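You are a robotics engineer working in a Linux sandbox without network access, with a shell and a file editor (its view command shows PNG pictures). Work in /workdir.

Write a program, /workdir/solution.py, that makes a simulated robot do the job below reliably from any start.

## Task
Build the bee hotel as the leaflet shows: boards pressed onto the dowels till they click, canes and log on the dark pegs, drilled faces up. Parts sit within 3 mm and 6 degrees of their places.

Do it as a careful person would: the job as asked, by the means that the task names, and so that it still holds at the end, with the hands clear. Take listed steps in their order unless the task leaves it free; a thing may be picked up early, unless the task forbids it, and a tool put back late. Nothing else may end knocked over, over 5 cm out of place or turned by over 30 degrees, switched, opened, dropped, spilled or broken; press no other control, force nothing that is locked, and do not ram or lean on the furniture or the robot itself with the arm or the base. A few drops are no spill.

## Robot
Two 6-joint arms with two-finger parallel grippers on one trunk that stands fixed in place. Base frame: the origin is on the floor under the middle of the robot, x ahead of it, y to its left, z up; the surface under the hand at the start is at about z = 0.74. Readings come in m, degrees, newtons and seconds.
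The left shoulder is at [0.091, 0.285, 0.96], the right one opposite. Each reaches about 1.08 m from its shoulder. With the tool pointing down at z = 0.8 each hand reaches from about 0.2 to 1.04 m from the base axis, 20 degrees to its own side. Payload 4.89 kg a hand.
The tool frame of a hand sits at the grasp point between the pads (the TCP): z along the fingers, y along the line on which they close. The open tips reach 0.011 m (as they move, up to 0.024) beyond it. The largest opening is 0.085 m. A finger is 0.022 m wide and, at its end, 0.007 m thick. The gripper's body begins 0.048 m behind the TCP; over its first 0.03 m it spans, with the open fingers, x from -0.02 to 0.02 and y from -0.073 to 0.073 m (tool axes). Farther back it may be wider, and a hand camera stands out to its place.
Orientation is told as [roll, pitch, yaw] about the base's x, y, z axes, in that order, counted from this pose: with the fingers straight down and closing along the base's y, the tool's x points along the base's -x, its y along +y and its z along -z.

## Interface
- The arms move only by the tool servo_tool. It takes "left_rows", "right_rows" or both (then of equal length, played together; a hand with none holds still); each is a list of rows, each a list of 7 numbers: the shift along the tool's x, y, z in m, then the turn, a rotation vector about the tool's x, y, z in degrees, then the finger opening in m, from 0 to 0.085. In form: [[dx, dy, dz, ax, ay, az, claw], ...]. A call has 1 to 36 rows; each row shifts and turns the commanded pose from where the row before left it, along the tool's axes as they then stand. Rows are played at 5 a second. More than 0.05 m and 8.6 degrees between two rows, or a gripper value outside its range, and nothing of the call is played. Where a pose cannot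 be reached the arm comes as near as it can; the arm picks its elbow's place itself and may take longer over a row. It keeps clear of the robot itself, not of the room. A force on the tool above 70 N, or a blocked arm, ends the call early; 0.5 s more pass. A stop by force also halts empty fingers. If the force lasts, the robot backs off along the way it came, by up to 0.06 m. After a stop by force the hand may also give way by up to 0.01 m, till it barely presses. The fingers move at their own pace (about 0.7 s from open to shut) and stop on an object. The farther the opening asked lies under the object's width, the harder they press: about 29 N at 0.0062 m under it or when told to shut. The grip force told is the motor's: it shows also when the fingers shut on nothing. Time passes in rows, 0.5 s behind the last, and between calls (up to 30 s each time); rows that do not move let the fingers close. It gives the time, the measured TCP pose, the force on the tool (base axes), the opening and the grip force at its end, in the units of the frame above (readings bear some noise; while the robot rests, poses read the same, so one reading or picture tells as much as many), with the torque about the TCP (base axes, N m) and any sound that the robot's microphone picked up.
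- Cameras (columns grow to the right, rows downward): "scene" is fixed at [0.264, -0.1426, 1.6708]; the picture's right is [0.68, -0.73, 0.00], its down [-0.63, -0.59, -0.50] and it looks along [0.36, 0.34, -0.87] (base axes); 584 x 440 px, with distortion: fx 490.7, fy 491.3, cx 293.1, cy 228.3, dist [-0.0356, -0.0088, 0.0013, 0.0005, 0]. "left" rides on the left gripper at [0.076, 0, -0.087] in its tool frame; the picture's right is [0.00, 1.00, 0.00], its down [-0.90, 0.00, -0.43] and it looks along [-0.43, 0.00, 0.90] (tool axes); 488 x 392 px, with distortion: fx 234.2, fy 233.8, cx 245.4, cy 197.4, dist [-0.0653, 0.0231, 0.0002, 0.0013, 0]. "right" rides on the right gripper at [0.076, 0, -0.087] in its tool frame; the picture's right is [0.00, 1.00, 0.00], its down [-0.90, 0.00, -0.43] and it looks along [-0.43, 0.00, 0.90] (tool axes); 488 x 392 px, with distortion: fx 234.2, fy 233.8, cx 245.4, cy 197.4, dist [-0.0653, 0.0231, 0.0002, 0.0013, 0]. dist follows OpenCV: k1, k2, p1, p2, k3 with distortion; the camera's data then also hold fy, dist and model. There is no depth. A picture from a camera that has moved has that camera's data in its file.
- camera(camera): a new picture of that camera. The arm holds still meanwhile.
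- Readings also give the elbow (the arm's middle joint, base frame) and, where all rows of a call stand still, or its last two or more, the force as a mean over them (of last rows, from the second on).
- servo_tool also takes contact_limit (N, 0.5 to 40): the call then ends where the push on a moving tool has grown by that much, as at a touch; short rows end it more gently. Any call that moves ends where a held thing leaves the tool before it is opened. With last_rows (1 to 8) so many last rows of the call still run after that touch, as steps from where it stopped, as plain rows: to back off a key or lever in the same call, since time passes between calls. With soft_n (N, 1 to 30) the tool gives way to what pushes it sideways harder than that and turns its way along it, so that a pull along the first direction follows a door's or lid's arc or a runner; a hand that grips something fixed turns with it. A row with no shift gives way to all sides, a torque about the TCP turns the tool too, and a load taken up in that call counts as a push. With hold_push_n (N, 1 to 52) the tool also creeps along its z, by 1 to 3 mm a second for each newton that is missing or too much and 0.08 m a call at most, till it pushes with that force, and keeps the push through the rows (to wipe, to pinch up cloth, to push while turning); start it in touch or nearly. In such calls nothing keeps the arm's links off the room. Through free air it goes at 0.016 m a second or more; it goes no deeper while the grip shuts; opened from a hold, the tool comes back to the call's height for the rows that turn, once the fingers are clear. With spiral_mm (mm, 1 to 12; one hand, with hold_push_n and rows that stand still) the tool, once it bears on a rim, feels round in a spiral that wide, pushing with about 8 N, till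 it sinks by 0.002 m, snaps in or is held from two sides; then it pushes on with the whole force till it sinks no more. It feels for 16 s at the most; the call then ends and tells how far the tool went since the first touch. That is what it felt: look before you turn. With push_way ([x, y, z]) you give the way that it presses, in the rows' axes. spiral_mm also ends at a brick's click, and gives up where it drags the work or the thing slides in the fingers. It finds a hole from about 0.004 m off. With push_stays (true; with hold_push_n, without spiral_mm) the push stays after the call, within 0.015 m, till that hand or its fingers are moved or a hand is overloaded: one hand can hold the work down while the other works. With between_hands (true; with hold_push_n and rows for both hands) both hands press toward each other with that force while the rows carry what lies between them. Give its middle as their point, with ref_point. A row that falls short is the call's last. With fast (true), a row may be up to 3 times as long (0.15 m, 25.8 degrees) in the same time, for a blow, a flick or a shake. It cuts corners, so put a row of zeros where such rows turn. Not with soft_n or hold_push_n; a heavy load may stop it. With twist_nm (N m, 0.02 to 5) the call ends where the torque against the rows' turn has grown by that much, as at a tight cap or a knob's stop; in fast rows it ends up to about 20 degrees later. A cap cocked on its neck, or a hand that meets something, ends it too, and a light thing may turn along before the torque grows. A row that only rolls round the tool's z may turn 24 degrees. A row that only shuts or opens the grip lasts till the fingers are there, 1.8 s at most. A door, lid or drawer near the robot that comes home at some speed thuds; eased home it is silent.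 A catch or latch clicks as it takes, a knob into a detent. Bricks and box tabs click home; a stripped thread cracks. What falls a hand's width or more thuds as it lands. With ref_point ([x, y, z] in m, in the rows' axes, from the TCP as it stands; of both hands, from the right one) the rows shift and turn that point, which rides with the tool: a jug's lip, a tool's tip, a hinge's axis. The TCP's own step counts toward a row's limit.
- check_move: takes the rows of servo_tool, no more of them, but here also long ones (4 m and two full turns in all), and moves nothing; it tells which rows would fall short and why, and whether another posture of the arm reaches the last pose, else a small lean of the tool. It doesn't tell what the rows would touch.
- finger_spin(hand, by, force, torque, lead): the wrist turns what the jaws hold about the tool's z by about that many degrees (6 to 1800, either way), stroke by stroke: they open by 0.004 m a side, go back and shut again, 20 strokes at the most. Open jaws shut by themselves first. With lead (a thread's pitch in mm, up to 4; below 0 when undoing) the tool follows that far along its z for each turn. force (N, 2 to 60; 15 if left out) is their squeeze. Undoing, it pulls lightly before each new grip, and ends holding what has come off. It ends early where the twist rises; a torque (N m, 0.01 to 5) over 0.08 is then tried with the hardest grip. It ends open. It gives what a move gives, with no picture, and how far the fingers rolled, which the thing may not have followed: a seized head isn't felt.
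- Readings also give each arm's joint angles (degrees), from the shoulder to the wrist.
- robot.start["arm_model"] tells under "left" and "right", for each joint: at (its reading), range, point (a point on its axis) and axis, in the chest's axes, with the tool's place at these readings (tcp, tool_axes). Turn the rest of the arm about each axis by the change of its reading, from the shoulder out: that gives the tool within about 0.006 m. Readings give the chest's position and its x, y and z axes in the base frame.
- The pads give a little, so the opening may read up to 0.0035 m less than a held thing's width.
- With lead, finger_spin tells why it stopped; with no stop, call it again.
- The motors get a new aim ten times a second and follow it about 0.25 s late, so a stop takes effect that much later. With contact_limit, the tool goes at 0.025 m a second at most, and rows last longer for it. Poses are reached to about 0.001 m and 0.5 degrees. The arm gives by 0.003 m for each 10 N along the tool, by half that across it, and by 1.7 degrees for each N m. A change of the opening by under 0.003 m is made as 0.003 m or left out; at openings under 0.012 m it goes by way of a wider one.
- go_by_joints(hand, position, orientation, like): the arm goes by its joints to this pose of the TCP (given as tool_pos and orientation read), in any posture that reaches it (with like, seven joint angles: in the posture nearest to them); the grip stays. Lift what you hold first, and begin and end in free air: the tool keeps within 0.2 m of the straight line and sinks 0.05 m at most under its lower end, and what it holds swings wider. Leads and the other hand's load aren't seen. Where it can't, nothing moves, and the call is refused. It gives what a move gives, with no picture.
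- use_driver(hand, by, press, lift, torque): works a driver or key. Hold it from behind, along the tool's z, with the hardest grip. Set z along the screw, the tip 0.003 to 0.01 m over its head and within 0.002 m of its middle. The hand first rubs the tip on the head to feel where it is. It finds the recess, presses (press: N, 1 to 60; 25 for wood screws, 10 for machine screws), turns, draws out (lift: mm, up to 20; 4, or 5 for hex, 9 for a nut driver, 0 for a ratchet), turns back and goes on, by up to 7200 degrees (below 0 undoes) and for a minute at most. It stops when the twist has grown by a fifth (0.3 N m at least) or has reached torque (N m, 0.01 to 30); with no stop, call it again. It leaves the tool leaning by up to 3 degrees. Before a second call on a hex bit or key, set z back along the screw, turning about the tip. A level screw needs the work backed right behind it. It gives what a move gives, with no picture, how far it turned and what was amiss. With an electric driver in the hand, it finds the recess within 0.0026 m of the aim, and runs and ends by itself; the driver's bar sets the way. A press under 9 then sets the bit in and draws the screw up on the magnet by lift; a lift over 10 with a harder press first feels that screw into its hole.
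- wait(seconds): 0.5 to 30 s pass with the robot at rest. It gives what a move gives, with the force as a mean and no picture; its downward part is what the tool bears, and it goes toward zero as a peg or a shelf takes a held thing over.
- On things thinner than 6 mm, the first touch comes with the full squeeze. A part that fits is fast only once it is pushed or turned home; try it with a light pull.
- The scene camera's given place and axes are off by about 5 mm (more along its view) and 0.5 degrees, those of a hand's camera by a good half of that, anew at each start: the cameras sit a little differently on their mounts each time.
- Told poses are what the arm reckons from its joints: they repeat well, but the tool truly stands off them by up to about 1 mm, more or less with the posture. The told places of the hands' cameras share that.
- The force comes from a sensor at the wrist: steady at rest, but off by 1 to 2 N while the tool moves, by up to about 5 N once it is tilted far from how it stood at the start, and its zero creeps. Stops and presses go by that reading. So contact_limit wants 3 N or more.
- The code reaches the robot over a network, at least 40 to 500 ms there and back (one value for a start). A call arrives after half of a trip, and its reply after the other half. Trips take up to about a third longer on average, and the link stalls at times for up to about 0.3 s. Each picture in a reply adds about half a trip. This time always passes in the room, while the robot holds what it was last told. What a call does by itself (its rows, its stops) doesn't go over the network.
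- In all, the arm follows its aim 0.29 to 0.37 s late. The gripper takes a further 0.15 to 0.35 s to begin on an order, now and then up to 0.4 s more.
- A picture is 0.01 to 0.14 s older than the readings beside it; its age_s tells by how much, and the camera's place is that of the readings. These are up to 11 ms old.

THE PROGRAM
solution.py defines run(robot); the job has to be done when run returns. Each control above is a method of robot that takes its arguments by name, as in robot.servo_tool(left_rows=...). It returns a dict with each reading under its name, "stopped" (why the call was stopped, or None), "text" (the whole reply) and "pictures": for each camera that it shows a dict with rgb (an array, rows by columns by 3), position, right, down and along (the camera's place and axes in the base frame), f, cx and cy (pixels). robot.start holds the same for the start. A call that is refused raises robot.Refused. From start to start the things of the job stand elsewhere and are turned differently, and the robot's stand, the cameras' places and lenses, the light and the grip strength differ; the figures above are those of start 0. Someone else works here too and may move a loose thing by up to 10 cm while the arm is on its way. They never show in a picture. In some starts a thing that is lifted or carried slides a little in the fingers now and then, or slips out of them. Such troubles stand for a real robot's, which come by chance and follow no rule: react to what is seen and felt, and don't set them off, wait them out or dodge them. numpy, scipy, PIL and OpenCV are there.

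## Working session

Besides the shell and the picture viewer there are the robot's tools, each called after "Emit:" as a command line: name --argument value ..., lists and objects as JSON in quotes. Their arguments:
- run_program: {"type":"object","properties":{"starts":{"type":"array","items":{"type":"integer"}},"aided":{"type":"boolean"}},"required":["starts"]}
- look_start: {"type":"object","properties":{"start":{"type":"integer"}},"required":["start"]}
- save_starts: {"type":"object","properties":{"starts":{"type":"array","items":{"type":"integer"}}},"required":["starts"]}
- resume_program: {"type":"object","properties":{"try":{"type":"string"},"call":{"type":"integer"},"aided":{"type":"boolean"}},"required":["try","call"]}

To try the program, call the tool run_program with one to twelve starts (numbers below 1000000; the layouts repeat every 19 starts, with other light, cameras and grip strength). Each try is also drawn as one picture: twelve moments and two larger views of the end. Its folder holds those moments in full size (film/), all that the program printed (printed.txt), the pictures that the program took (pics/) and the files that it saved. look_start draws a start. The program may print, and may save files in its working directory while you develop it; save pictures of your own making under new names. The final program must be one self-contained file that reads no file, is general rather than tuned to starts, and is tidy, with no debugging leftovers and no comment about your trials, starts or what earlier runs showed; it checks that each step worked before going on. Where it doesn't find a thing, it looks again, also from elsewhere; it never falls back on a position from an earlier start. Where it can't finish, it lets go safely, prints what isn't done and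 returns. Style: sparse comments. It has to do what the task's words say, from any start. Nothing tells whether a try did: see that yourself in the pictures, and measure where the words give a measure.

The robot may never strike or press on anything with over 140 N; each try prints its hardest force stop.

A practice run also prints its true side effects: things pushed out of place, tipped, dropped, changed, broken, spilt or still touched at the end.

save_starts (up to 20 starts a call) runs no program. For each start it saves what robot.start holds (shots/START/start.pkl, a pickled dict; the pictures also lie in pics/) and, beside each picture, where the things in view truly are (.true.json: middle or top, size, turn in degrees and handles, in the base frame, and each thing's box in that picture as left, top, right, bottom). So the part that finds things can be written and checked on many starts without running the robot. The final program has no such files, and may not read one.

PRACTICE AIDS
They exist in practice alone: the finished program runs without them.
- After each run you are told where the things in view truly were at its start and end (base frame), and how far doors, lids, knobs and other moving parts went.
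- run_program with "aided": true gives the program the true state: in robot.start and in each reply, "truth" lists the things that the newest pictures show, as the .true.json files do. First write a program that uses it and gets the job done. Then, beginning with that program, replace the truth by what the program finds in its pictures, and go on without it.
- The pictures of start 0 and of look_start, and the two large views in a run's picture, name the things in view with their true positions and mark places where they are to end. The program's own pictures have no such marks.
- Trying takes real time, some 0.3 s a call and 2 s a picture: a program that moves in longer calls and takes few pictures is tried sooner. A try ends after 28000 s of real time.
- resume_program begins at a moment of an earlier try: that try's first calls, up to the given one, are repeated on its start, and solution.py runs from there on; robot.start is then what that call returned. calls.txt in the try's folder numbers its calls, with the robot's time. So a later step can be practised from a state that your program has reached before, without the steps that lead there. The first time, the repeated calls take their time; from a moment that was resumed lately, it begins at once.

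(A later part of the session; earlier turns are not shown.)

```bash
cd /workdir; cat src/a_geom.py src/b_view.py
```

```text
"""Builds the bee hotel in the leaflet's order, finding every part with the hand cameras."""
import collections
import copy
import functools
import itertools

import cv2
import numpy as np
from scipy.spatial.transform import Rotation

# ---------------------------------------------------------------- poses

MM = 0.001
TABLE = 0.74
UP = np.array([0.0, 0.0, 1.0])
DOWN = np.diag([-1.0, 1.0, -1.0])


def pose(p=(0, 0, 0), R=None):
    T = np.eye(4)
    T[:3, 3] = p
    if R is not None:
        T[:3, :3] = R
    return T


def turn(axes, degrees):
    return Rotation.from_euler(axes, degrees, degrees=True).as_matrix()


def flat(x, y, z, degrees=0.0):
    return pose((x, y, z), turn("z", degrees))


def nudge(v):
    return pose(v[:3], Rotation.from_rotvec(v[3:]).as_matrix())


def twist(T):
    return np.r_[T[:3, 3], Rotation.from_matrix(T[:3, :3]).as_rotvec()]


def inv(T):
    return pose(-T[:3, :3].T @ T[:3, 3], T[:3, :3].T)


def apply(T, P):
    return np.asarray(P, float) @ T[:3, :3].T + T[:3, 3]


def shifted(T, v):
    return pose(v) @ T


def raised(T, dz):
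    return shifted(T, dz * UP)


def unit(v):
    return v / np.maximum(np.linalg.norm(v, axis=-1, keepdims=True), 1e-12)


def heading(v):
    return np.degrees(np.arctan2(v[1], v[0]))


def wrap(degrees, period=360):
    return (degrees + period / 2) % period - period / 2


def angle(a, b):
    return np.degrees(np.arccos(np.clip(unit(a) @ unit(b), -1, 1)))


# ---------------------------------------------------------------- shapes


class Solid:
    """A prism over an anticlockwise outline; levels are (height, scale) pairs. Given in mm."""

    def __init__(self, outline, levels, smooth=False, axes=np.eye(3)):
        outline = np.asarray(outline, float)
        n, m, middle = len(outline), len(levels), outline.mean(0)
        rings = [np.c_[middle + (outline - middle) * k, np.full(n, z)] for z, k in levels]
        V = np.concatenate(rings) * MM
        i = np.arange(n)
        j = (i + 1) % n
        sides = [unit(np.cross(V[k * n + j] - V[k * n + i], V[k * n + n + i] - V[k * n + i])) for k in range(m - 1)]
        normals = np.r_[np.concatenate(sides), [-UP, UP]]
        self.depths = (normals * np.r_[V[:-n], V[[0, -1]]]).sum(1)
        self.normals, self.corners = normals @ axes.T, V @ axes.T
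        foot, top = np.full(n, len(normals) - 2), np.full(n, len(normals) - 1)
        edges = []
        for k in range(m):
            below, above = (k * n - n + i if k else foot), (k * n + i if k < m - 1 else top)
            edges.append(np.c_[k * n + i, k * n + j, below, above, np.full(n, 0 < k < m - 1)])
            if k < m - 1:
                edges.append(np.c_[k * n + j, k * n + n + j, k * n + i, k * n + j, np.full(n, smooth)])
        self.edges = np.concatenate(edges)
        self.middle = self.corners.mean(0)
        self.radius = np.linalg.norm(self.corners - self.middle, axis=1).max()

    def moved(self, T):
        new = copy.copy(self)
        new.normals, new.corners, new.middle = self.normals @ T[:3, :3].T, apply(T, self.corners), apply(T, self.middle)
        new.depths = self.depths + new.normals @ T[:3, 3]
        return new

    def hit(self, eye, rays, grow):
        """How far along each ray from the eye the solid begins; inf where it is missed."""
        out = np.full(len(rays), np.inf)
        along = (rays @ (self.middle - eye) / (rays * rays).sum(1)).clip(0)
        miss = np.linalg.norm(eye + rays * along[:, None] - self.middle, axis=1)
        near = np.flatnonzero(miss < self.radius + 2 * abs(grow))
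        if len(near):
            slope = rays[near] @ self.normals.T
            slope[np.abs(slope) < 1e-12] = 1e-12
            t = (self.depths + grow - self.normals @ eye) / slope
            enter, leave = np.where(slope < 0, t, 0).max(1).clip(0), np.where(slope > 0, t, np.inf).min(1)
            out[near] = np.where(enter < leave, enter, np.inf)
        return out


class Shape:
    """Solids, and drilled holes that show only as outlines."""

    def __init__(self, solids, holes=()):
        self.solids, self.holes = list(solids), list(holes)
        ends, planes, soft = [], [], []
        for solid in self.solids + self.holes:
            e = solid.edges
            if solid in self.holes:
                e = e[e[:, 3] == len(solid.normals) - 1][:, [0, 1, 3, 3, 4]]
            ends.append(solid.corners[e[:, :2]])
            planes.append(np.c_[solid.normals, solid.depths][e[:, 2:4]])
            soft.append(e[:, 4] > 0)
        self.ends, self.planes, self.soft = map(np.concatenate, (ends, planes, soft))
        self.corners = np.concatenate([s.corners for s in self.solids])
        self.middle = (self.corners.min(0) + self.corners.max(0)) / 2
        self.radius = np.linalg.norm(self.corners - self.middle, axis=1).max()
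        self.wire = self.along(np.ones(len(self.ends), bool), 4 * MM)[0]

    def joined(self, other, T):
        return Shape(self.solids + [s.moved(T) for s in other.solids], self.holes + [s.moved(T) for s in other.holes])

    def along(self, chosen, step):
        a, d = self.ends[chosen, 0], self.ends[chosen, 1] - self.ends[chosen, 0]
        length = np.linalg.norm(d, axis=1)
        end = np.cumsum(length)
        s = np.arange(step / 2, length.sum(), step)
        k = np.searchsorted(end, s).clip(0, len(end) - 1)
        return a[k] + d[k] * (1 - (end[k] - s) / length[k])[:, None], unit(d[k])

    def outline(self, eye, step):
        """Points and directions along the edges that face the eye."""
        front = self.planes[..., :3] @ eye > self.planes[..., 3]
        return self.along(np.where(self.soft, front[:, 0] ^ front[:, 1], front.any(1)), step)

    def hit(self, eye, rays, grow=0.0):
        return np.min([s.hit(eye, rays, grow) for s in self.solids], axis=0)

    def distances(self, P):
        return np.min([(P @ s.normals.T - s.depths).max(1) for s in self.solids], axis=0)


def gap(a, Ta, b, Tb, enough=0.03):
    """About the least distance between two shapes, up to enough; below 0 where they overlap."""
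    T = inv(Ta) @ Tb
    least = enough
    for one, other, into in ((a, b, T), (b, a, inv(T))):
        P = apply(into, other.wire)
        P = P[np.linalg.norm(P - one.middle, axis=1) < one.radius + enough]
        if not len(P):
            break
        least = min(least, one.distances(P).min())
    return least


def box(lx, ly, z0, z1, x=0, y=0, degrees=0):
    outline = np.array([[-1, -1], [1, -1], [1, 1], [-1, 1]]) * [lx / 2, ly / 2]
    return Solid(outline @ turn("z", degrees)[:2, :2].T + [x, y], [(z0, 1), (z1, 1)])


def rod(diameter, levels, x=0, y=0, n=12):
    a = np.arange(n) * 2 * np.pi / n
    r = diameter / 2 / np.cos(np.pi / n) ** 0.6
    return Solid(np.c_[x + r * np.cos(a), y + r * np.sin(a)], levels, smooth=True)


def hole(diameter, x=0, y=0):
    return rod(diameter, [(84.9, 1), (85.1, 1)], x, y)


def tip(opening):
    """How far the finger tips reach beyond the TCP."""
    return 0.024 - 0.057 * (1 - np.sqrt(1 - ((opening / 2 - 0.006) / 0.057) ** 2))


@functools.lru_cache(None)
def gripper(opening_mm, whole=False):
    h, t = opening_mm / 2, tip(opening_mm * MM) / MM
    across = np.array([[0, 0, 1.0], [1, 0, 0], [0, 1, 0]])
    profiles = [
        ([(h, t - 41), (h + 7, t - 41), (h + 7, t), (h, t)], 11),
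        ([(h + 7, t - 45), (h + 14, t - 45), (h + 14, t - 7), (h + 7, t - 7)], 8),
        ([(h, t - 56), (h + 36, t - 56), (h + 33, t - 47), (h + 16, t - 40), (h, t - 40)], 14),
        ([(7, -100), (76, -100), (76, -78), (h + 36, t - 54), (h, t - 54), (7, -82)], 18),
    ]
    solids = [Solid(p, [(-w, 1), (w, 1)], axes=turn("z", a) @ across) for p, w in profiles for a in (0, 180)]
    solids.append(Solid([(-45, -100), (45, -100), (28, -54), (16, -48), (-16, -48), (-28, -54)], [(-22, 1), (22, 1)], axes=across))
    if whole:
        solids += [rod(90, [(-290, 1), (-85, 1)]), box(55, 40, -120, -72, x=73), box(28, 50, -130, -75, x=-42)]
    return Shape(solids)


# ---------------------------------------------------------------- the kit

SIZE = {
    "cane": (18, 18, 85),
    "log": (44, 44, 85),
    "block": (47, 47, 85),
    "cross": (95, 12, 70),
    "side": (104, 12, 70),
    "roof": (100, 12, 100),
}
ROUND = ("cane", "log")
DOWEL_SPAN = {"cross": 28, "side": 38, "roof": 33}
PLATE = 0.012
PIN = 0.016


Step = collections.namedtuple("Step", "kind place depth along aside slant")


def part(kind, x, y, degrees=0, depth=28, along=0, aside=(0, 0), slant=0):
    """A place on the back board (mm, y toward the ridge), the grip for it, and the detour round its neighbours.

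    With slant the part goes in leaning by that many degrees, which leaves a finger room beside its neighbours.
    """
    return Step(kind, flat(x * MM, y * MM, 0, degrees), depth, along, np.r_[aside, 0] * MM, slant)


STEPS = (
    [part("cane", x, -8.5, aside=(3, 0)) for x in (-38, -19, 0, 19, 38)]
    + [part("cross", 0, -8.5 + 15.8 * s, depth=15, aside=(0, 3 * s), slant=-14 * s) for s in (-1, 1)]
    + [part("cross", 0, -84.5)]
    + [part("side", 54 * s, -38.5, 90, along=-14, aside=(3 * s, 0)) for s in (-1, 1)]
    + [part("block", 23.75 * s, -54.5, 45 - 45 * s, depth=20, aside=(3, 0)) for s in (-1, 1)]
    + [part("log", 0, 38.3, 90)]
    + [part("cane", 33.45 * s, 24.4, -28 * s, depth=18, aside=(2 * s, 2)) for s in (-1, 1)]
    + [part("roof", 39.95 * s, 42.5, -45 * s, depth=17, aside=(4 * s, 0)) for s in (-1, 1)]
)


def make_shapes():
    tall = [(0, 1), (85, 1)]
    grid = itertools.product((-1, 0, 1), repeat=2)
    shapes = {kind: Shape([box(*SIZE[kind][:2], 0, SIZE[kind][2])]) for kind in DOWEL_SPAN}
    shapes["cane"] = Shape([rod(17, tall, n=16)], [hole(10.6)])
    shapes["log"] = Shape([rod(42.5, tall, n=24)], [hole(6.5)])
    shapes["block"] = Shape([box(47, 47, 0, 85)], [hole(6 if i * j else 8, 14 * i, 14 * j) for i, j in grid])
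    eave = [(60, 14), (71.1, 2.9), (79.6, 11.4), (60, 31)]
    plate = [(60, -90.5), (60, 31), (0, 91), (-60, 31), (-60, -90.5)]
    solids = [box(12, 12, 0, 100, 0, 82.5, 45)]
    solids += [Solid(p, [(-12, 1), (0, 1)]) for p in (plate, eave, [(-x, y) for x, y in eave[::-1]])]
    for kind, T, *_ in STEPS:
        if kind in ROUND:
            solids.append(rod(9.7, [(0, 1), (12, 1), (16, 0.5)], *T[:2, 3] / MM))
        elif kind in DOWEL_SPAN:
            for s in (-1, 1):
                x, y, _ = apply(T, (s * DOWEL_SPAN[kind] * MM, 0, 0)) / MM
                solids.append(rod(6, [(0, 1), (12, 1), (14.5, 0.6)], x, y, 8))
    shapes["back"] = Shape(solids)
    shapes["rack"] = Shape([box(72, 60, -8, 18)])
    shapes["stand"] = Shape([box(48, 48, -12, 0), rod(8, [(0, 1), (16, 1)])])
    return shapes


SHAPES = make_shapes()


class Thing:
    """A part at a pose; what lies under floor is hidden."""

    def __init__(self, kind, T, floor=TABLE, shape=None):
        self.kind, self.T, self.floor, self.shape = kind, T, floor, shape or SHAPES[kind]

    @property
    def middle(self):
        return apply(self.T, self.shape.middle)

    @property
    def upright(self):
        return self.T[2, 2] > 0.9

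    def gap(self, other):
        return gap(self.shape, self.T, other.shape, other.T)


def lowest(shape, T):
    return apply(T, shape.corners)[:, 2].min()


def laid(thing):
    """The thing's pose with a face level where it nearly is, and on the table where it nearly is."""
    R = thing.T[:3, :3]
    if thing.kind in ROUND:
        R = R @ turn("z", heading(R[2]))
    k = np.argmax(np.abs(R[2]))
    axis = R[:, k] * np.sign(R[2, k])
    if angle(axis, UP) < 3:
        R = Rotation.from_rotvec(np.cross(axis, UP)).as_matrix() @ R
    T = pose(thing.middle, R) @ pose(-thing.shape.middle)
    height = lowest(thing.shape, T) - TABLE
    return raised(T, -height) if height < 3 * MM else T


def apart(shape, A, B):
    return np.linalg.norm(apply(A, shape.corners) - apply(B, shape.corners), axis=1).max()


def turns(kind):
    """The turns about its own upright that leave a part the same."""
    return [flat(0, 0, 0, a) for a in range(0, 360, 15 if kind in ROUND else 90 if kind == "block" else 180)]


def flips(kind):
    """The turns that leave a part's outline the same, but may bring another face to the bottom."""
    middle = pose(SHAPES[kind].middle)
    return [middle @ pose(R=turn("y", a)) @ inv(middle) for a in range(0, 360, 90 if kind == "roof" else 180)]


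def marks(kind):
    """Points on the drilled face: where it is dark with holes, and where it is plain."""
    if kind in DOWEL_SPAN:
        return [np.array([(s * (DOWEL_SPAN[kind] + x), 0, 0) for s in (-1, 1) for x in xs]) * MM for xs in ((-1, 1), (-8, 8))]
    if kind == "block":
        return [np.array([(x, y, 85) for x in xs for y in xs]) * MM for xs in ((-14, 0, 14), (-7, 7))]
    return [np.array([turn("z", a) @ (r, 0, 85) for a in range(0, 360, 20)]) * MM for r in (12.5, 18.5)]


# ---------------------------------------------------------------- grips: the tool's pose in the frame of a part

WRIST = (0, 0, -0.242)
WRIST_FLOOR = 0.905


def hold(kind, depth, along=0, lean=0):
    """A grip by the top, closing along the part's y. Given in mm."""
    _, width, height = SIZE[kind]
    return pose((along * MM, 0, (height - depth) * MM), turn("y", lean) @ DOWN) @ pose((0, 0, -tip(width * MM)))


def breadth(kind, grip):
    return SIZE[kind][np.argmax(np.abs(grip[:3, 1]))]


def over_table(T, width):
    """Whether the hand keeps off the table, shut on that width (mm) and opened from it."""
    corners = np.concatenate([gripper(w, True).corners for w in (width, min(width + 18, 85))])
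    return (apply(T, corners)[:, 2] > TABLE + np.where(corners[:, 2] < -0.04, 8, 0.8) * MM).all()


def stance(kind, grip):
    """How a part in that grip is best put down, and at what cost: upright, else one regrip from it, else two."""
    options = [(np.inf, None)]
    for regrips, axis, degrees in ((0, "y", 0), (1, "y", 90), (1, "y", -90), (2, "x", 90), (2, "x", -90)):
        T = pose(R=turn(axis, degrees)) @ pose(-SHAPES[kind].middle)
        T = raised(T, TABLE - lowest(SHAPES[kind], T))
        lean = angle((T @ grip)[:3, 2], -UP)
        if apply(T @ grip, WRIST)[2] > WRIST_FLOOR + 3 * MM and over_table(T @ grip, breadth(kind, grip)):
            options.append((6 * regrips + (lean / 40) ** 2, T))
    return min(options, key=lambda o: o[0])


@functools.lru_cache(None)
def all_grips(kind):
    """Grips all round a part that allow to put it down, each with its cost."""
    shape, found = SHAPES[kind], []
    for roll in (0, 90, -90) if SIZE[kind][2] < 75 else (0,):
        frame = pose(shape.middle, turn("x", roll))
        length, width, height = np.round(np.abs(frame[:3, :3].T @ SIZE[kind])).astype(int)
        palm = Shape([box(36, width - 2, -45, -22)])
        spots = [(0, 14 - e / 2, e / 2 - 14, 7 - e / 4, e / 4 - 7) if e > 50 else (0,) for e in (length, height)]
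        for x, z, degrees, beyond in itertools.product(*spots, range(0, 360, 15), (12, 5, 0, -2) if width > 12 else (12, 0)):
            grip = frame @ pose((x * MM, 0, z * MM), turn("y", degrees)) @ pose((0, 0, beyond * MM - tip(width * MM)))
            if gap(palm, grip, shape, np.eye(4), MM) > 0:
                found.append((grip, stance(kind, grip)[0] + (12 - beyond) / 10 + np.hypot(x, z) / 100))
    return [(grip, cost) for grip, cost in found if np.isfinite(cost)]


# ---------------------------------------------------------------- pictures

MOUNT = pose((0.076, 0, -0.087), turn("zy", [90, -25.42]))
GAMMA = 1.6


class View:
    """A hand camera's picture, with that hand's pose and shape and the correction of the camera's mount."""

    def __init__(self, picture, tool, hand, fix):
        self.tool, self.hand, self.fix = tool, hand, fix
        self.focal = np.array([picture["f"], picture.get("fy", picture["f"])])
        self.centre = np.array([picture["cx"], picture["cy"]])
        self.dist = np.array(picture.get("dist", np.zeros(5)), float)
        self.rgb = np.asarray(picture["rgb"], np.float32)[..., :3]
        self.size = np.array(self.rgb.shape[1::-1])

    @property
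    def T(self):
        return self.tool @ MOUNT @ self.fix

    def project(self, P):
        T = self.T
        c = (P - T[:3, 3]) @ T[:3, :3]
        depth = np.maximum(c[..., 2], 1e-3)
        x, y = c[..., 0] / depth, c[..., 1] / depth
        r = np.minimum(x * x + y * y, 4)
        k1, k2, p1, p2, k3 = self.dist
        g = 1 + r * (k1 + r * (k2 + r * k3))
        uv = [x * g + 2 * p1 * x * y + p2 * (r + 2 * x * x), y * g + p1 * (r + 2 * y * y) + 2 * p2 * x * y]
        return np.stack(uv, -1) * self.focal + self.centre

    def sees(self, P, blockers=(), grow=0.5 * MM):
        """Which points are in the picture, and not behind the hand or a blocker."""
        uv = self.project(P)
        seen = ((uv > 3) & (uv < self.size - 4)).all(1)
        eye = self.T[:3, 3]
        for shape, T, by in [(self.hand, self.tool, 0.5 * MM)] + [(s, T, grow) for s, T in blockers]:
            if seen.any():
                seen[seen] = shape.hit(apply(inv(T), eye), (P[seen] - eye) @ T[:3, :3], by) > 1
        return seen

    def cover(self, shape, T):
        """A mask of where a shape lies in the picture."""
        mask = np.zeros(self.rgb.shape[:2], np.uint8)
        for solid in shape.solids:
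            P = solid.corners[solid.edges[:, :2]]
            P = apply(T, (P[:, :1] + np.linspace(0, 1, 12)[:, None] * (P[:, 1:] - P[:, :1])).reshape(-1, 3))
            P = P[apply(inv(self.T), P)[:, 2] > 0.02]
            if len(P):
                cv2.fillConvexPoly(mask, cv2.convexHull(self.project(P).astype(np.int32)), 1)
        return mask

    def edges(self, shape, T, blockers, floor, pixels=2.5):
        """The shape's visible edges as points and directions in its own frame."""
        eye = apply(inv(T), self.T[:3, 3])
        P, D = shape.outline(eye, pixels * np.linalg.norm(eye - shape.middle) / self.focal[0])
        W = apply(T, P)
        keep = (W[:, 2] > floor + 2 * MM) & self.sees(W, blockers)
        if keep.any():
            keep[keep] = shape.hit(eye, P[keep] - eye, -0.2 * MM) > 1
        return P[keep], D[keep]

    def match(self, W, directions, reach):
        """Looks across each edge point for a step in colour: normals, places along them, strengths, weights."""
        uv = self.project(W)
        tangent = self.project(W + 1e-4 * directions) - uv
        stretch = np.linalg.norm(tangent, axis=1) * np.linalg.norm(W - self.T[:3, 3], axis=1) / (1e-4 * self.focal[0])
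        tangent = unit(tangent)
        normal = tangent[:, ::-1] * [1, -1]
        offsets = np.arange(-reach - 1.5, reach + 1.6, 0.5)
        line = uv[:, None] + offsets[:, None] * normal[:, None]
        profile = sum(sample(self.rgb, line + k * tangent[:, None], cv2.INTER_CUBIC) for k in (-1, 0, 1)).clip(0) / 3
        contrast, g = (np.linalg.norm(p[:, 4:] - p[:, :-4] + p[:, 3:-1] - p[:, 1:-3], axis=2) for p in (profile, profile**GAMMA))
        contrast = (contrast / np.sqrt(profile[:, 2:-2].sum(2) + 40))[:, 1:-1] * (g[:, 1:-1] > g[:, :-2]) * (g[:, 1:-1] >= g[:, 2:])
        offsets = offsets[3:-3]
        k = np.argmax(contrast * np.exp(-((offsets / reach) ** 2)), 1)
        i = np.arange(len(k))
        a, b, c = g[i, k], g[i, k + 1], g[i, k + 2]
        offset = offsets[k] + 0.25 * np.clip((a - c) / np.minimum(a - 2 * b + c, -1e-6), -1, 1)
        return normal, (uv * normal).sum(1) + offset, np.clip((contrast[i, k] - 0.4) / 1.2, 0, 1), stretch.clip(0, 1)

    def errors(self, W, normal, target):
        """Pixel errors across the edges, and their gradients by the points."""
        here = (self.project(W) * normal).sum(1)
        gradient = np.stack([(self.project(W + d) * normal).sum(1) - here for d in np.eye(3) * 1e-5], 1) / 1e-5
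        return here - target, gradient


def sample(image, uv, mode=cv2.INTER_LINEAR):
    uv = uv.astype(np.float32)
    return cv2.remap(image, uv[..., 0], uv[..., 1], mode, borderMode=cv2.BORDER_REPLICATE)


def freedom(mm, degrees):
    return np.r_[np.array(mm) * MM, np.radians(degrees)]


RESTING = freedom((30, 30, 0.5), (0.1, 0.1, 20))
TUMBLED = freedom((10, 10, 10), (10, 10, 10))
HELD = freedom((1.5, 0.3, 3), (1.5, 1.5, 0.3))
SEATED = freedom((1.5, 1.5, 1), (2, 2, 1))
CAMERA = freedom((3, 3, 3), (0.4, 0.4, 0.4))


def levers(W, gradient, frame):
    return np.c_[gradient @ frame[:3, :3], np.cross(W - frame[:3, 3], gradient) @ frame[:3, :3]]


def fit(thing, views, others=(), free=RESTING, frame=None, reaches=(6, 4, 2.5, 1.5), calibrate=False):
    """Moves the thing's outline onto the edges in the views: its pose, and the share of edges that agree.

    free is the expected error along and about the axes of frame. With calibrate, the views' common
    camera correction is refined in place as well.
    """
    frame = pose(thing.middle) if frame is None else frame
    others = [o for o in others if o is not thing]
    spread = np.r_[free, CAMERA if calibrate else np.full(6, 1e-9)]
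    if thing.kind in ROUND and abs(thing.T[:3, 2] @ frame[:3, 2]) > 0.9:
        spread[5] = 1e-9
    v = np.r_[np.zeros(6), twist(views[0].fix) if calibrate else np.zeros(6)]
    T, share = thing.T, 0.0
    for reach in reaches:
        found = []
        for view in views:
            P, D = view.edges(thing.shape, T, [(o.shape, o.T) for o in others], thing.floor)
            if len(P):
                found.append((view, P, *view.match(apply(T, P), D @ T[:3, :3].T, reach)))
        if sum(len(f[1]) for f in found) < 12:
            return thing.T, 0.0
        normals, strength, length = (np.concatenate([f[k] for f in found]) for k in (2, 4, 5))
        for _ in range(4):
            errors, rows = [], []
            for view, P, normal, target, *_ in found:
                W = apply(T, P)
                error, gradient = view.errors(W, normal, target)
                errors.append(error)
                rows.append(np.c_[levers(W, gradient, frame), -levers(W, gradient, view.T)])
            error, J = np.concatenate(errors), np.concatenate(rows) * spread
            weight = strength * length / (1 + (error / (0.3 * reach)) ** 2) / (0.5 * reach) ** 2
            v -= spread * np.linalg.solve(J.T * weight @ J + np.eye(12), J.T @ (weight * error) + v / spread)
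            T = frame @ nudge(v[:6]) @ inv(frame) @ thing.T
            if calibrate:
                views[0].fix[:] = nudge(v[6:])
        weights = length[:, None] * normals**2
        share = float(np.mean(strength * (np.abs(error) < 0.9) @ weights / (weights.sum(0) + 1e-9)))
    return T, share


def refit(thing, views, others=()):
    """The best fit of a resting thing from several starts round its pose."""
    fits = []
    for x, y in itertools.product((0, -3, 3), repeat=2):
        start = Thing(thing.kind, shifted(thing.T, (x * MM, y * MM, 0)), thing.floor, thing.shape)
        fits.append(fit(start, views, [o for o in others if o is not thing]))
        if fits[-1][1] > 0.8:
            break
    return max(fits, key=lambda f: f[1])


def settle(thing, views, others):
    """The best fit of a thing that may lie in any attitude, from several starts round its pose."""
    rng, best = np.random.default_rng(0), (thing.T, 0.0)
    for k in range(6):
        frame = best[0] @ pose(thing.shape.middle) @ nudge(rng.normal(0, 0.4 * TUMBLED) * (k > 0))
        start = Thing(thing.kind, frame @ pose(-thing.shape.middle))
        best = max(best, fit(start, views, others, TUMBLED, frame, (8, 6, 4, 3, 2)), key=lambda f: f[1])
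        if best[1] > 0.85:
            break
    return best
```

```bash
cd /workdir; cat src/c_detect.py src/d_arm.py
```

```text
# ---------------------------------------------------------------- finding things

CELL = 1.5 * MM
BENCH = np.array([[0.42, -0.42], [1.14, 0.8]])
TONES = np.array([[0, 1, 0], [1, -1, 0], [0, -1, 1]], np.float32).T

# Brightness, redness and blueness against the table's, as logarithms: of the parts' tops and of their flanks.
TOPS = {
    "cross": (0.55, -0.19, 0.13),
    "log": (0.62, -0.18, 0.13),
    "block": (0.47, -0.06, 0.01),
    "side": (0.17, -0.78, 0.72),
    "roof": (-0.69, 0.76, 0.21),
    "cane": (0.4, -0.16, -0.22),
}
FLANKS = {
    "cross": (0.45, -0.14, 0.06),
    "log": (-0.5, -0.07, 0.09),
    "block": (0.4, -0.02, -0.07),
    "side": (-0.1, -0.77, 0.7),
    "roof": (-0.72, 0.82, 0.19),
    "cane": (0.25, -0.12, -0.35),
}

# The height of each kind's foot where it is laid out, and the height up to which its rack hides it.
STORED = {"cane": (0.752, 0.752), "log": (TABLE, TABLE), "block": (TABLE, TABLE)}
STORED.update({kind: (0.748, 0.772) for kind in DOWEL_SPAN})


def grid(area, z, cell):
    x, y = np.mgrid[area[0, 0]:area[1, 0]:cell, area[0, 1]:area[1, 1]:cell]
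    return np.stack([x, y, np.full(x.shape, z)], -1)


@functools.lru_cache(16)
def tones(view):
    """The picture in colours relative to the table's, and a mask of what the hand leaves free."""
    P = grid(BENCH + [[0.1], [-0.12]], TABLE, 0.01).reshape(-1, 3)
    image = np.log(view.rgb + 4) @ TONES
    seen = sample(cv2.blur(image, (3, 3)), view.project(P[view.sees(P)])[None])[0]
    table = seen[np.argsort(seen[:, 1] - seen[:, 2])[len(seen) * 4 // 5]]
    for _ in range(3):
        table = np.median(seen[np.abs(seen - table)[:, 1:].max(1) < 0.12], 0)
    mask = np.float32(1 - view.cover(view.hand, view.tool))
    return image - table, cv2.erode(mask, np.ones((7, 7)), borderValue=0)


def likeness(image, colour):
    spread = np.array([0.4, 0.07, 0.07]) + np.array([0, 0.25, 0.25]) * np.hypot(*colour[1:])
    return np.exp(-0.5 * (((image - colour) / spread) ** 2).sum(-1)).astype(np.float32)


def level(view, area, z):
    """The view's tones laid onto a level plane, and how well it sees each cell."""
    P = grid(area, z, CELL)
    image, mask = tones(view)
    uv = view.project(P).astype(np.float32)
    nearness = (0.35 / np.linalg.norm(P - view.T[:3, 3], axis=2)).astype(np.float32)
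    return sample(image, uv), cv2.remap(mask, uv, None, cv2.INTER_NEAREST) * nearness**3


def evidence(views, area, z, colour):
    """Maps over a level plane, as means of the views: edge directions at doubled angles, and likeness in colour."""
    total, weights = 0, 0.1
    for view in views:
        image, weight = level(view, area, z)
        gx, gy = (cv2.Sobel(image, -1, *d) * [1, 2, 2] / 8 for d in ((0, 1), (1, 0)))
        xx, xy, yy = (gx * gx).sum(2), (gx * gy).sum(2), (gy * gy).sum(2)
        scale = xx + yy + 0.07**2
        total = total + weight * np.stack([(xx - yy) / scale, 2 * xy / scale, likeness(image, colour)])
        weights = weights + weight
    return [cv2.GaussianBlur(m.astype(np.float32), (0, 0), 0.7) for m in total / weights]


def candidates(thing, colour, views, area, count):
    """The poses, moved and turned on the level, whose outline from above fits the views best.

    The colour is that of the top of the thing's first solid.
    """
    shape, first = thing.shape, thing.shape.solids[0]
    rest = shifted(thing.T, -apply(thing.T, first.middle) * [1, 1, 0])
    eye = apply(inv(rest), 50 * UP)
    P, D = shape.outline(eye, MM)
    on = np.flatnonzero((shape.hit(eye, P - eye, -0.2 * MM) > 1) & (np.abs(D @ rest[2, :3]) < 0.1))
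    on = on[:: len(on) // (60 if len(shape.solids) == 1 else 120) + 1]
    P, D = apply(rest, P[on]), D[on] @ rest[:3, :3].T
    across, heights = 2 * np.arctan2(D[:, 0], -D[:, 1]), np.round(P[:, 2] / MM)
    levels = [(heights == z, evidence(views, area, z * MM, colour)) for z in set(heights) if np.mean(heights == z) > 0.1]
    z = apply(rest, first.corners)[:, 2].max()
    face = grid(np.array([[-1, -1], [1, 1]]) * first.radius, z - 3 * MM, CELL).reshape(-1, 3)
    face = face[np.isfinite(first.hit(eye, apply(inv(rest), face) - eye, -MM))]
    face = face[np.random.default_rng(0).permutation(len(face))[:40]]
    like = evidence(views, area, z, colour)[2]
    cells = np.flatnonzero(cv2.blur(like, (9, 9)) > 0.12)

    def around(image, cells, offsets):
        return image.take(cells[:, None] + np.round(offsets[:, :2] / CELL).astype(int) @ [image.shape[1], 1], mode="wrap")

    span = 360 if thing.kind == "back" else 360 // len(turns(thing.kind)) if thing.upright else 180
    best, angles = np.zeros_like(like), np.zeros_like(like)
    for degrees in np.arange(0, span, 2 if thing.kind == "back" else 4):
        R, double = turn("z", degrees), across + 2 * np.radians(degrees)
        filled = around(like, cells, face @ R.T).mean(1)
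        good = np.flatnonzero(filled > min(np.sort(filled)[-6000:].min(initial=1), 1 if thing.kind == "back" else 0.15))
        at, edges = cells[good], 0
        for on, (cos, sin, _) in levels:
            edges += around(cos, at, P[on] @ R.T) @ np.cos(double[on]) + around(sin, at, P[on] @ R.T) @ np.sin(double[on])
        score = filled[good] * edges / sum(on.sum() for on, _ in levels)
        better = score > best.flat[at]
        best.flat[at[better]], angles.flat[at[better]] = score[better], degrees
    peaks = np.argwhere((best == cv2.dilate(best, np.ones((25, 25)))) & (best > 0.02))
    peaks = sorted(map(tuple, peaks), key=lambda p: -best[p])[:count]
    return [(float(best[p]), flat(*(area[0] + np.array(p) * CELL), 0, angles[p]) @ rest) for p in peaks]


def detect(kind, count, views, known):
    """Up to count things of a kind that stand as they are laid out, apart from the known ones."""
    foot, floor = STORED[kind]
    rated = []
    for score, T in candidates(Thing(kind, pose(foot * UP)), TOPS[kind], views, BENCH, count + 3):
        thing = Thing(kind, T, floor)
        thing.T, share = fit(thing, views, known, reaches=(4, 3, 2))
        note("candidate", kind, show(thing.T), score, share)  #dev
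        if share > 0.55 and score * share > 0.06:
            rated.append((score * share, thing))
    found = []
    for _, thing in sorted(rated, key=lambda r: -r[0]):
        if len(found) < count and all(thing.gap(o) > -2 * MM for o in found + known):
            found.append(thing)
    return found


def tumbled(kind, views, known, area, count):
    """Rough poses, in any attitude, at which the part covers most of its colour in the views."""
    shape, rng = SHAPES[kind], np.random.default_rng(len(known))
    solid, corners = shape.solids[0], shape.corners - shape.middle
    skin = rng.uniform(corners.min(0), corners.max(0), (20000, 3))
    depths = (skin + shape.middle) @ solid.normals.T - solid.depths
    on = np.flatnonzero(np.abs(depths.max(1) + MM) < 0.5 * MM)[:240]
    skin, normals = np.float32(skin[on]), np.float32(solid.normals[depths[on].argmax(1)])
    gains = []
    for view in views:
        image, mask = tones(view)
        like = likeness(cv2.GaussianBlur(image, (0, 0), 1), FLANKS[kind])
        like -= 0.4 + 0.7 * min(np.percentile(like[mask > 0], 80), 0.5)
        gain = mask * np.where(sum(view.cover(t.shape, t.T) for t in known), 0.15 * like, like)
        lens = np.array([[view.focal[0], 0, view.centre[0]], [0, view.focal[1], view.centre[1]], [0, 0, 1]])
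        gains.append((cv2.undistort(gain, lens, view.dist), np.float32(lens @ view.T[:3, :3].T), view.T[:3, 3]))

    def rate(p, R):
        p[:, 2] = np.maximum(p[:, 2], TABLE - (R[:, 2] @ corners.T).min(1))
        total = 0
        for gain, matrix, eye in gains:
            x, y, z = np.float32(matrix @ R).transpose(1, 0, 2) @ skin.T + np.float32(matrix @ (p - eye).T)[..., None]
            facing = (np.float32(unit(eye - p)[:, None] @ R)[:, 0] @ normals.T).clip(0)
            z = z.clip(0.01)
            total = total + (facing * cv2.remap(gain, x / z, y / z, cv2.INTER_LINEAR)).mean(1)
        return total

    pool = []
    for _ in range(int(np.prod(area[1] - area[0]) * 80) + 1):
        p = rng.uniform((*area[0], TABLE - 0.02), (*area[1], TABLE + 0.08), (3000, 3))
        R = Rotation.random(len(p), rng).as_matrix()
        pool.append((rate(p, R), p, R))
    best, p, R = map(np.concatenate, zip(*pool))
    for size, number in zip(np.geomspace(1, 0.05, 150), np.geomspace(2000, 100, 150)):
        keep = np.argsort(-best)[: int(number)]
        best, p, R = best[keep], p[keep], R[keep]
        q = p + rng.normal(0, 0.012 * size, p.shape)
        S = Rotation.from_rotvec(rng.normal(0, 0.3 * size, p.shape)).as_matrix() @ R
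        score = rate(q, S)
        better = score > best
        best[better], p[better], R[better] = score[better], q[better], S[better]
    found = []
    for k in np.argsort(-best):
        T = pose(p[k], R[k]) @ pose(-shape.middle)
        if len(found) < count and all(shape.distances(apply(inv(F) @ T, shape.corners)).max() > 7 * MM for F in found):
            found.append(T)
    return found if best.max() > 0.004 * len(views) else []


def guesses(kind, views, known, area):
    """Rough poses for a stray part. Those that stand out little by their colour are also sought by their outline."""
    found = tumbled(kind, views, known, area, 3)
    rests = [(pose(TABLE * UP), TOPS)] * (kind in ("block", "log"))
    rests += [(pose((TABLE + SIZE[kind][0] / 2 * MM) * UP, turn("y", 90)), FLANKS)] * (kind == "block")
    for T, colours in rests:
        things = [Thing(kind, C) for _, C in candidates(Thing(kind, T), colours[kind], views, area, 5)]
        found += [t.T for t in things if all(t.gap(o) > -3 * MM for o in known)][:2]
    return found


def drilled(thing, views, others):
    """How plainly the views show holes where the thing's pose has them: below 0 for a plain face, 0 for an unseen one."""
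    dark, plain = (apply(thing.T, P) for P in marks(thing.kind))
    normal = thing.T[:3, 2] * (-1 if thing.kind in DOWEL_SPAN else 1)
    blockers, verdict = [(o.shape, o.T) for o in others], 0
    for view in views:
        sight = view.T[:3, 3] - dark.mean(0)
        clarity = normal @ sight / (sight @ sight)
        seen = [P[view.sees(P, blockers) & (P[:, 2] > TABLE + 2 * MM)] for P in (dark, plain)]
        if clarity > 0.8 and min(map(len, seen)) > 1:
            a, b = (sample(tones(view)[0], view.project(P)[None])[0, :, 0].mean() for P in seen)
            verdict += (clarity - 0.8) * np.clip(b - a - 0.2, -0.2, 0.4)
    return verdict


class Bench:
    """Maps of the table top: how far each cell is from anything but bare wood, and how high the leaflet rises."""

    def __init__(self, views):
        bare, white, seen = 0, 0, 0.05
        for view in views:
            image, weight = level(view, BENCH, TABLE)
            bright, red, blue = cv2.split(cv2.blur(image, (5, 5)))
            bare = bare + weight * ((np.hypot(red, blue) < 0.11) & (np.abs(bright) < 0.6))
            white = white + weight * ((bright > 0.2) & (red > -0.65) & (blue > 0.22))
            seen = seen + weight
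        free = cv2.medianBlur(np.uint8(bare > 0.4 * seen), 19)
        self.rooms = CELL * (cv2.distanceTransform(free, cv2.DIST_L2, 5) - cv2.distanceTransform(1 - free, cv2.DIST_L2, 5))
        self.cells = grid(BENCH, TABLE, CELL)
        table = self.cells[self.rooms > 0.02]
        self.front, self.end = table[:, 0].min() - 0.02, table[:, 1].max() + 0.02
        paper = (cv2.blur(np.float32(white / seen), (21, 21)) > 0.3) & (self.cells[..., 0] > self.front + 0.2)
        paper = cv2.dilate(np.uint8(np.maximum.accumulate(paper)), np.ones((1, 15)))
        self.heights = np.minimum(2.1 * CELL * np.cumsum(paper, 0), 0.28)

    def at(self, values, P):
        return values[tuple(((P[:, :2] - BENCH[0]) / CELL).astype(int).clip(0, np.array(values.shape) - 1).T)]

    def room(self, P):
        return self.at(self.rooms, P)

    def clears(self, P, margin):
        """Whether points keep that far off the leaflet and off the wall at the table's left end."""
        wall = self.end + 0.08 if self.end < BENCH[1, 1] - 0.005 else np.inf
        return (P[:, 2] > TABLE + self.at(self.heights, P + (margin, 0, 0))).all() and P[:, 1].max() < wall - margin


# ---------------------------------------------------------------- arms

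OPEN = 0.085
CLEAR = 0.872
LANE = 0.78
LEAST_STEP = freedom((1, 1, 1), (0.5, 0.5, 0.5))

Posture = collections.namedtuple("Posture", "spare swing roll joints")
Load = collections.namedtuple("Load", "kind H width")


class Trouble(Exception):
    """A step did not go as it should."""


def facing(yaw, lean=0):
    """The tool's axes with the camera behind it and the fingers leaning ahead, both along yaw."""
    return turn("yz", [-lean, yaw]) @ DOWN


class Arm:
    def __init__(self, robot, name):
        self.robot, self.name = robot, name
        self.side = 1 if name == "left" else -1
        self.rest = pose((0.45, 0.41 * self.side, 1.08), DOWN)
        self.fix = np.eye(4)
        self.claw, self.load, self.snaps = OPEN, None, 0
        self.read(robot.start)
        model = robot.start["arm_model"][name]
        chest = pose(robot.start["chest position"], np.array(robot.start["chest axes"]).T)
        points, across = np.array(model["point"]), np.array(model["axis"][1])
        in_plane = points - np.outer(points @ across, across)
        self.base = apply(chest, points[0])
        self.length = sum(np.linalg.norm(in_plane[b] - in_plane[a]) for a, b in ((1, 3), (3, 4)))
        self.offset = abs((points[5] - points[0]) @ across)
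        wrist = model["tcp"] - points[5]
        self.wrist, self.hand = abs(wrist @ model["axis"][5]), abs(wrist @ model["axis"][6])

    def read(self, reply):
        self.T = pose(reply[self.name + "_tool_pos"], turn("xyz", reply[self.name + "_orientation"]) @ DOWN)
        self.force = np.array(reply[self.name + "_ft_force"])
        self.opening = reply[self.name + "_finger_gap"]
        self.snaps += sum(line.startswith("heard") and ("snap" in line or "click" in line) for line in reply["text"].splitlines())
        log_reply(self, reply)  #dev
        if self.load and (self.opening < (self.load.width - 4) * MM or "left the tool" in reply["text"]):
            kind, self.load = self.load.kind, None
            raise Trouble(f"the {kind} left the {self.name} hand")

    def posture(self, T):
        """For a tool pose: the arm's spare length and heading, the roll of its last joint, the places of the two before."""
        w = T[:3, 3] - self.hand * T[:3, 2] - self.base
        swing = np.arctan2(w[1], w[0]) + self.side * np.arcsin(min(self.offset / np.hypot(w[0], w[1]), 1))
        across = np.array([-np.sin(swing), np.cos(swing), 0])
        ahead = unit(np.cross(T[:3, 2], across))
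        joints = np.array([w, w - self.wrist * ahead + self.side * self.offset * across])
        roll = np.degrees(np.arctan2(-ahead @ T[:3, 1], -ahead @ T[:3, 0]))
        return Posture(self.length - np.linalg.norm(joints[1]), np.degrees(swing), roll, joints + self.base)

    def reaches(self, *poses, spare=0.012):
        """Whether the arm takes these poses with its wrist above the parts and away from the trunk."""
        return all(p.spare > spare and abs(p.roll) < 160 and (p.joints.min(0) > (0.3, -np.inf, WRIST_FLOOR)).all() for p in map(self.posture, poses))

    def split(self, T):
        """A pose as position, lean and a yaw that is unwound like the last joint."""
        axis = np.cross(-UP, T[:3, 2])
        lean = unit(axis) * np.radians(angle(-UP, T[:3, 2]))
        _, swing, roll, _ = self.posture(T)
        yaw = heading(Rotation.from_rotvec(-lean).apply(-T[:3, 0]))
        return np.r_[T[:3, 3], lean, swing + roll + wrap(yaw - swing - roll)]

    def shape(self):
        hand = gripper(round(self.opening / MM))
        return hand.joined(SHAPES[self.load.kind], self.load.H) if self.load else hand

    def above(self, T):
        """The pose, raised till hand and load clear all that stands on the table."""
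        return raised(T, max(CLEAR - min(lowest(self.shape(), T), lowest(gripper(85, True), T)), 0))

    def play(self, rows, **options):
        rows = [[*map(float, row), self.claw] for row in rows]
        reply = self.robot.servo_tool(**{self.name + "_rows": rows}, **options)
        self.read(reply)
        return reply["stopped"]

    def move(self, *targets, pace=0.04, **options):
        """Goes straight from target to target in the servo's least steps. Returns why it stopped, if it did."""
        T, rows = self.T, []
        for start, target in zip((T, *targets), targets):
            a, b = self.split(start), self.split(target)
            degrees = np.degrees(np.linalg.norm(b[3:6] - a[3:6])) + abs(b[6] - a[6])
            n = int(np.ceil(max(np.linalg.norm(b[:3] - a[:3]) / pace, degrees / 7.5, 1)))
            steps = np.r_[0.35, 0.7, np.ones(n - 2), 0.7, 0.35] if n > 2 and pace > 0.01 else np.ones(n)
            for c in a + np.outer(np.cumsum(steps) / steps.sum(), b - a):
                aim = pose(c[:3], Rotation.from_rotvec(c[3:6]).as_matrix() @ turn("z", c[6]) @ DOWN)
                row = np.round(twist(inv(T) @ aim) / LEAST_STEP) * LEAST_STEP
                if row.any():
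                    T = T @ nudge(row)
                    rows.append([*row[:3], *np.degrees(row[3:])])
        for first in range(0, len(rows), 36):
            stopped = self.play(rows[first:first + 36], **options)
            if stopped:
                return stopped
        return None

    def go(self, *targets, **options):
        """A move that has to arrive."""
        stopped = self.move(*targets, **options)
        if stopped or np.linalg.norm(self.T[:3, 3] - targets[-1][:3, 3]) > 6 * MM:
            raise Trouble(f"the {self.name} hand did not get where it should: {stopped}")

    def fly(self, T):
        """Goes up and over to T; long ways and turns are made in front of the leaflet."""
        way = [self.above(self.T), T]
        if np.linalg.norm((T - self.T)[:2, 3]) > 0.08 or np.linalg.norm(twist(inv(self.T) @ T)[3:]) > 0.35:
            way[1:1] = [shifted(W, (min(LANE - W[0, 3] + min(self.hand * W[0, 2], 0), 0), 0, 0)) for W in way]
        self.go(*way)

    def lower(self, T):
        """A gentle move that may end at a touch just short of T."""
        stopped = self.move(T, pace=0.01, contact_limit=5)
        if np.linalg.norm((self.T - T)[:3, 3]) > (3 if stopped else 6) * MM:
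            raise Trouble(f"the {self.name} hand met something on its way down")

    def withdraw(self, by=0.035):
        """Draws the fingers straight back, then goes up."""
        self.move(self.T @ pose((0, 0, -by)), pace=0.008)
        self.move(self.above(self.T), pace=0.02)

    def align(self, T, point):
        """Turns the tool as T, then brings a point of the tool's frame to where T has it."""
        self.go(T)
        for _ in range(8):
            error = apply(inv(self.T) @ T, point) - point
            if np.abs(error[:2]).max() < 0.35 * MM:
                return
            self.play([np.r_[error, 0, 0, 0]])

    def feel(self, depth, limit=5):
        """Goes down by depth at most. Returns whether it touched."""
        return bool(self.move(raised(self.T, -depth), pace=0.004, contact_limit=limit))

    def push(self, force, **options):
        self.play(np.zeros((6, 6)), hold_push_n=force, **options)

    def grip(self, claw):
        self.claw = float(np.clip(claw, 0, OPEN))
        self.play(np.zeros((2, 6)))

    def release(self, by):
        self.load = None
        self.grip(self.opening + by)

    def look(self):
        self.read(self.robot.wait(seconds=0.5))
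        return View(self.robot.camera(camera=self.name)["pictures"][self.name], self.T, self.shape(), self.fix)

    def gauge(self, view, anew=True):
        """Fits the load in a view. Takes its pose in the fingers anew, or tells whether it seems to have slid."""
        kind, H, width = self.load
        bare = copy.copy(view)
        bare.hand = gripper(round(self.opening / MM))
        pads, fits = view.tool @ pose((0, 0, 0.02)), []
        for down, pitch in itertools.product(range(0, 26, 4), (0, -6, 6)):
            start = pads @ pose((0, 0, down * MM), turn("y", pitch)) @ inv(pads) @ view.tool @ H
            T, share = fit(Thing(kind, start), [bare], (), HELD, pads)
            fits.append((share - 0.005 * (min(down, 12) + 2 * abs(pitch)), inv(view.tool) @ T))
        share, best = max(fits, key=lambda f: f[0])
        same = fit(Thing(kind, view.tool @ H), [bare], (), HELD / 3, pads, (2, 1.5))[1]
        note("load", "anew" * anew, tshow(inv(H) @ best), share, same, true_load(self, Thing(kind, view.tool @ H)))  #dev
        if anew and share > 0.5:
            self.load = Load(kind, best, width)
        return share > max(same + 0.1, 0.5) and apart(SHAPES[kind], H, best) > 2.5 * MM

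    def viewpoint(self, P, yaw, distance, lean=0):
        """A pose with P in the free part of the picture; the tool leans further ahead where that is needed to reach."""
        yaw += heading(P - self.base)
        for lean in range(lean, 45, 5):
            R = facing(yaw, lean)
            ray = R @ MOUNT[:3, :3] @ unit(np.array([0, -0.35 if self.load else -0.15, 1]))
            T = self.above(pose(P - distance * ray - R @ MOUNT[:3, 3], R))
            if self.reaches(T, spare=0.03):
                return T
        return None
```

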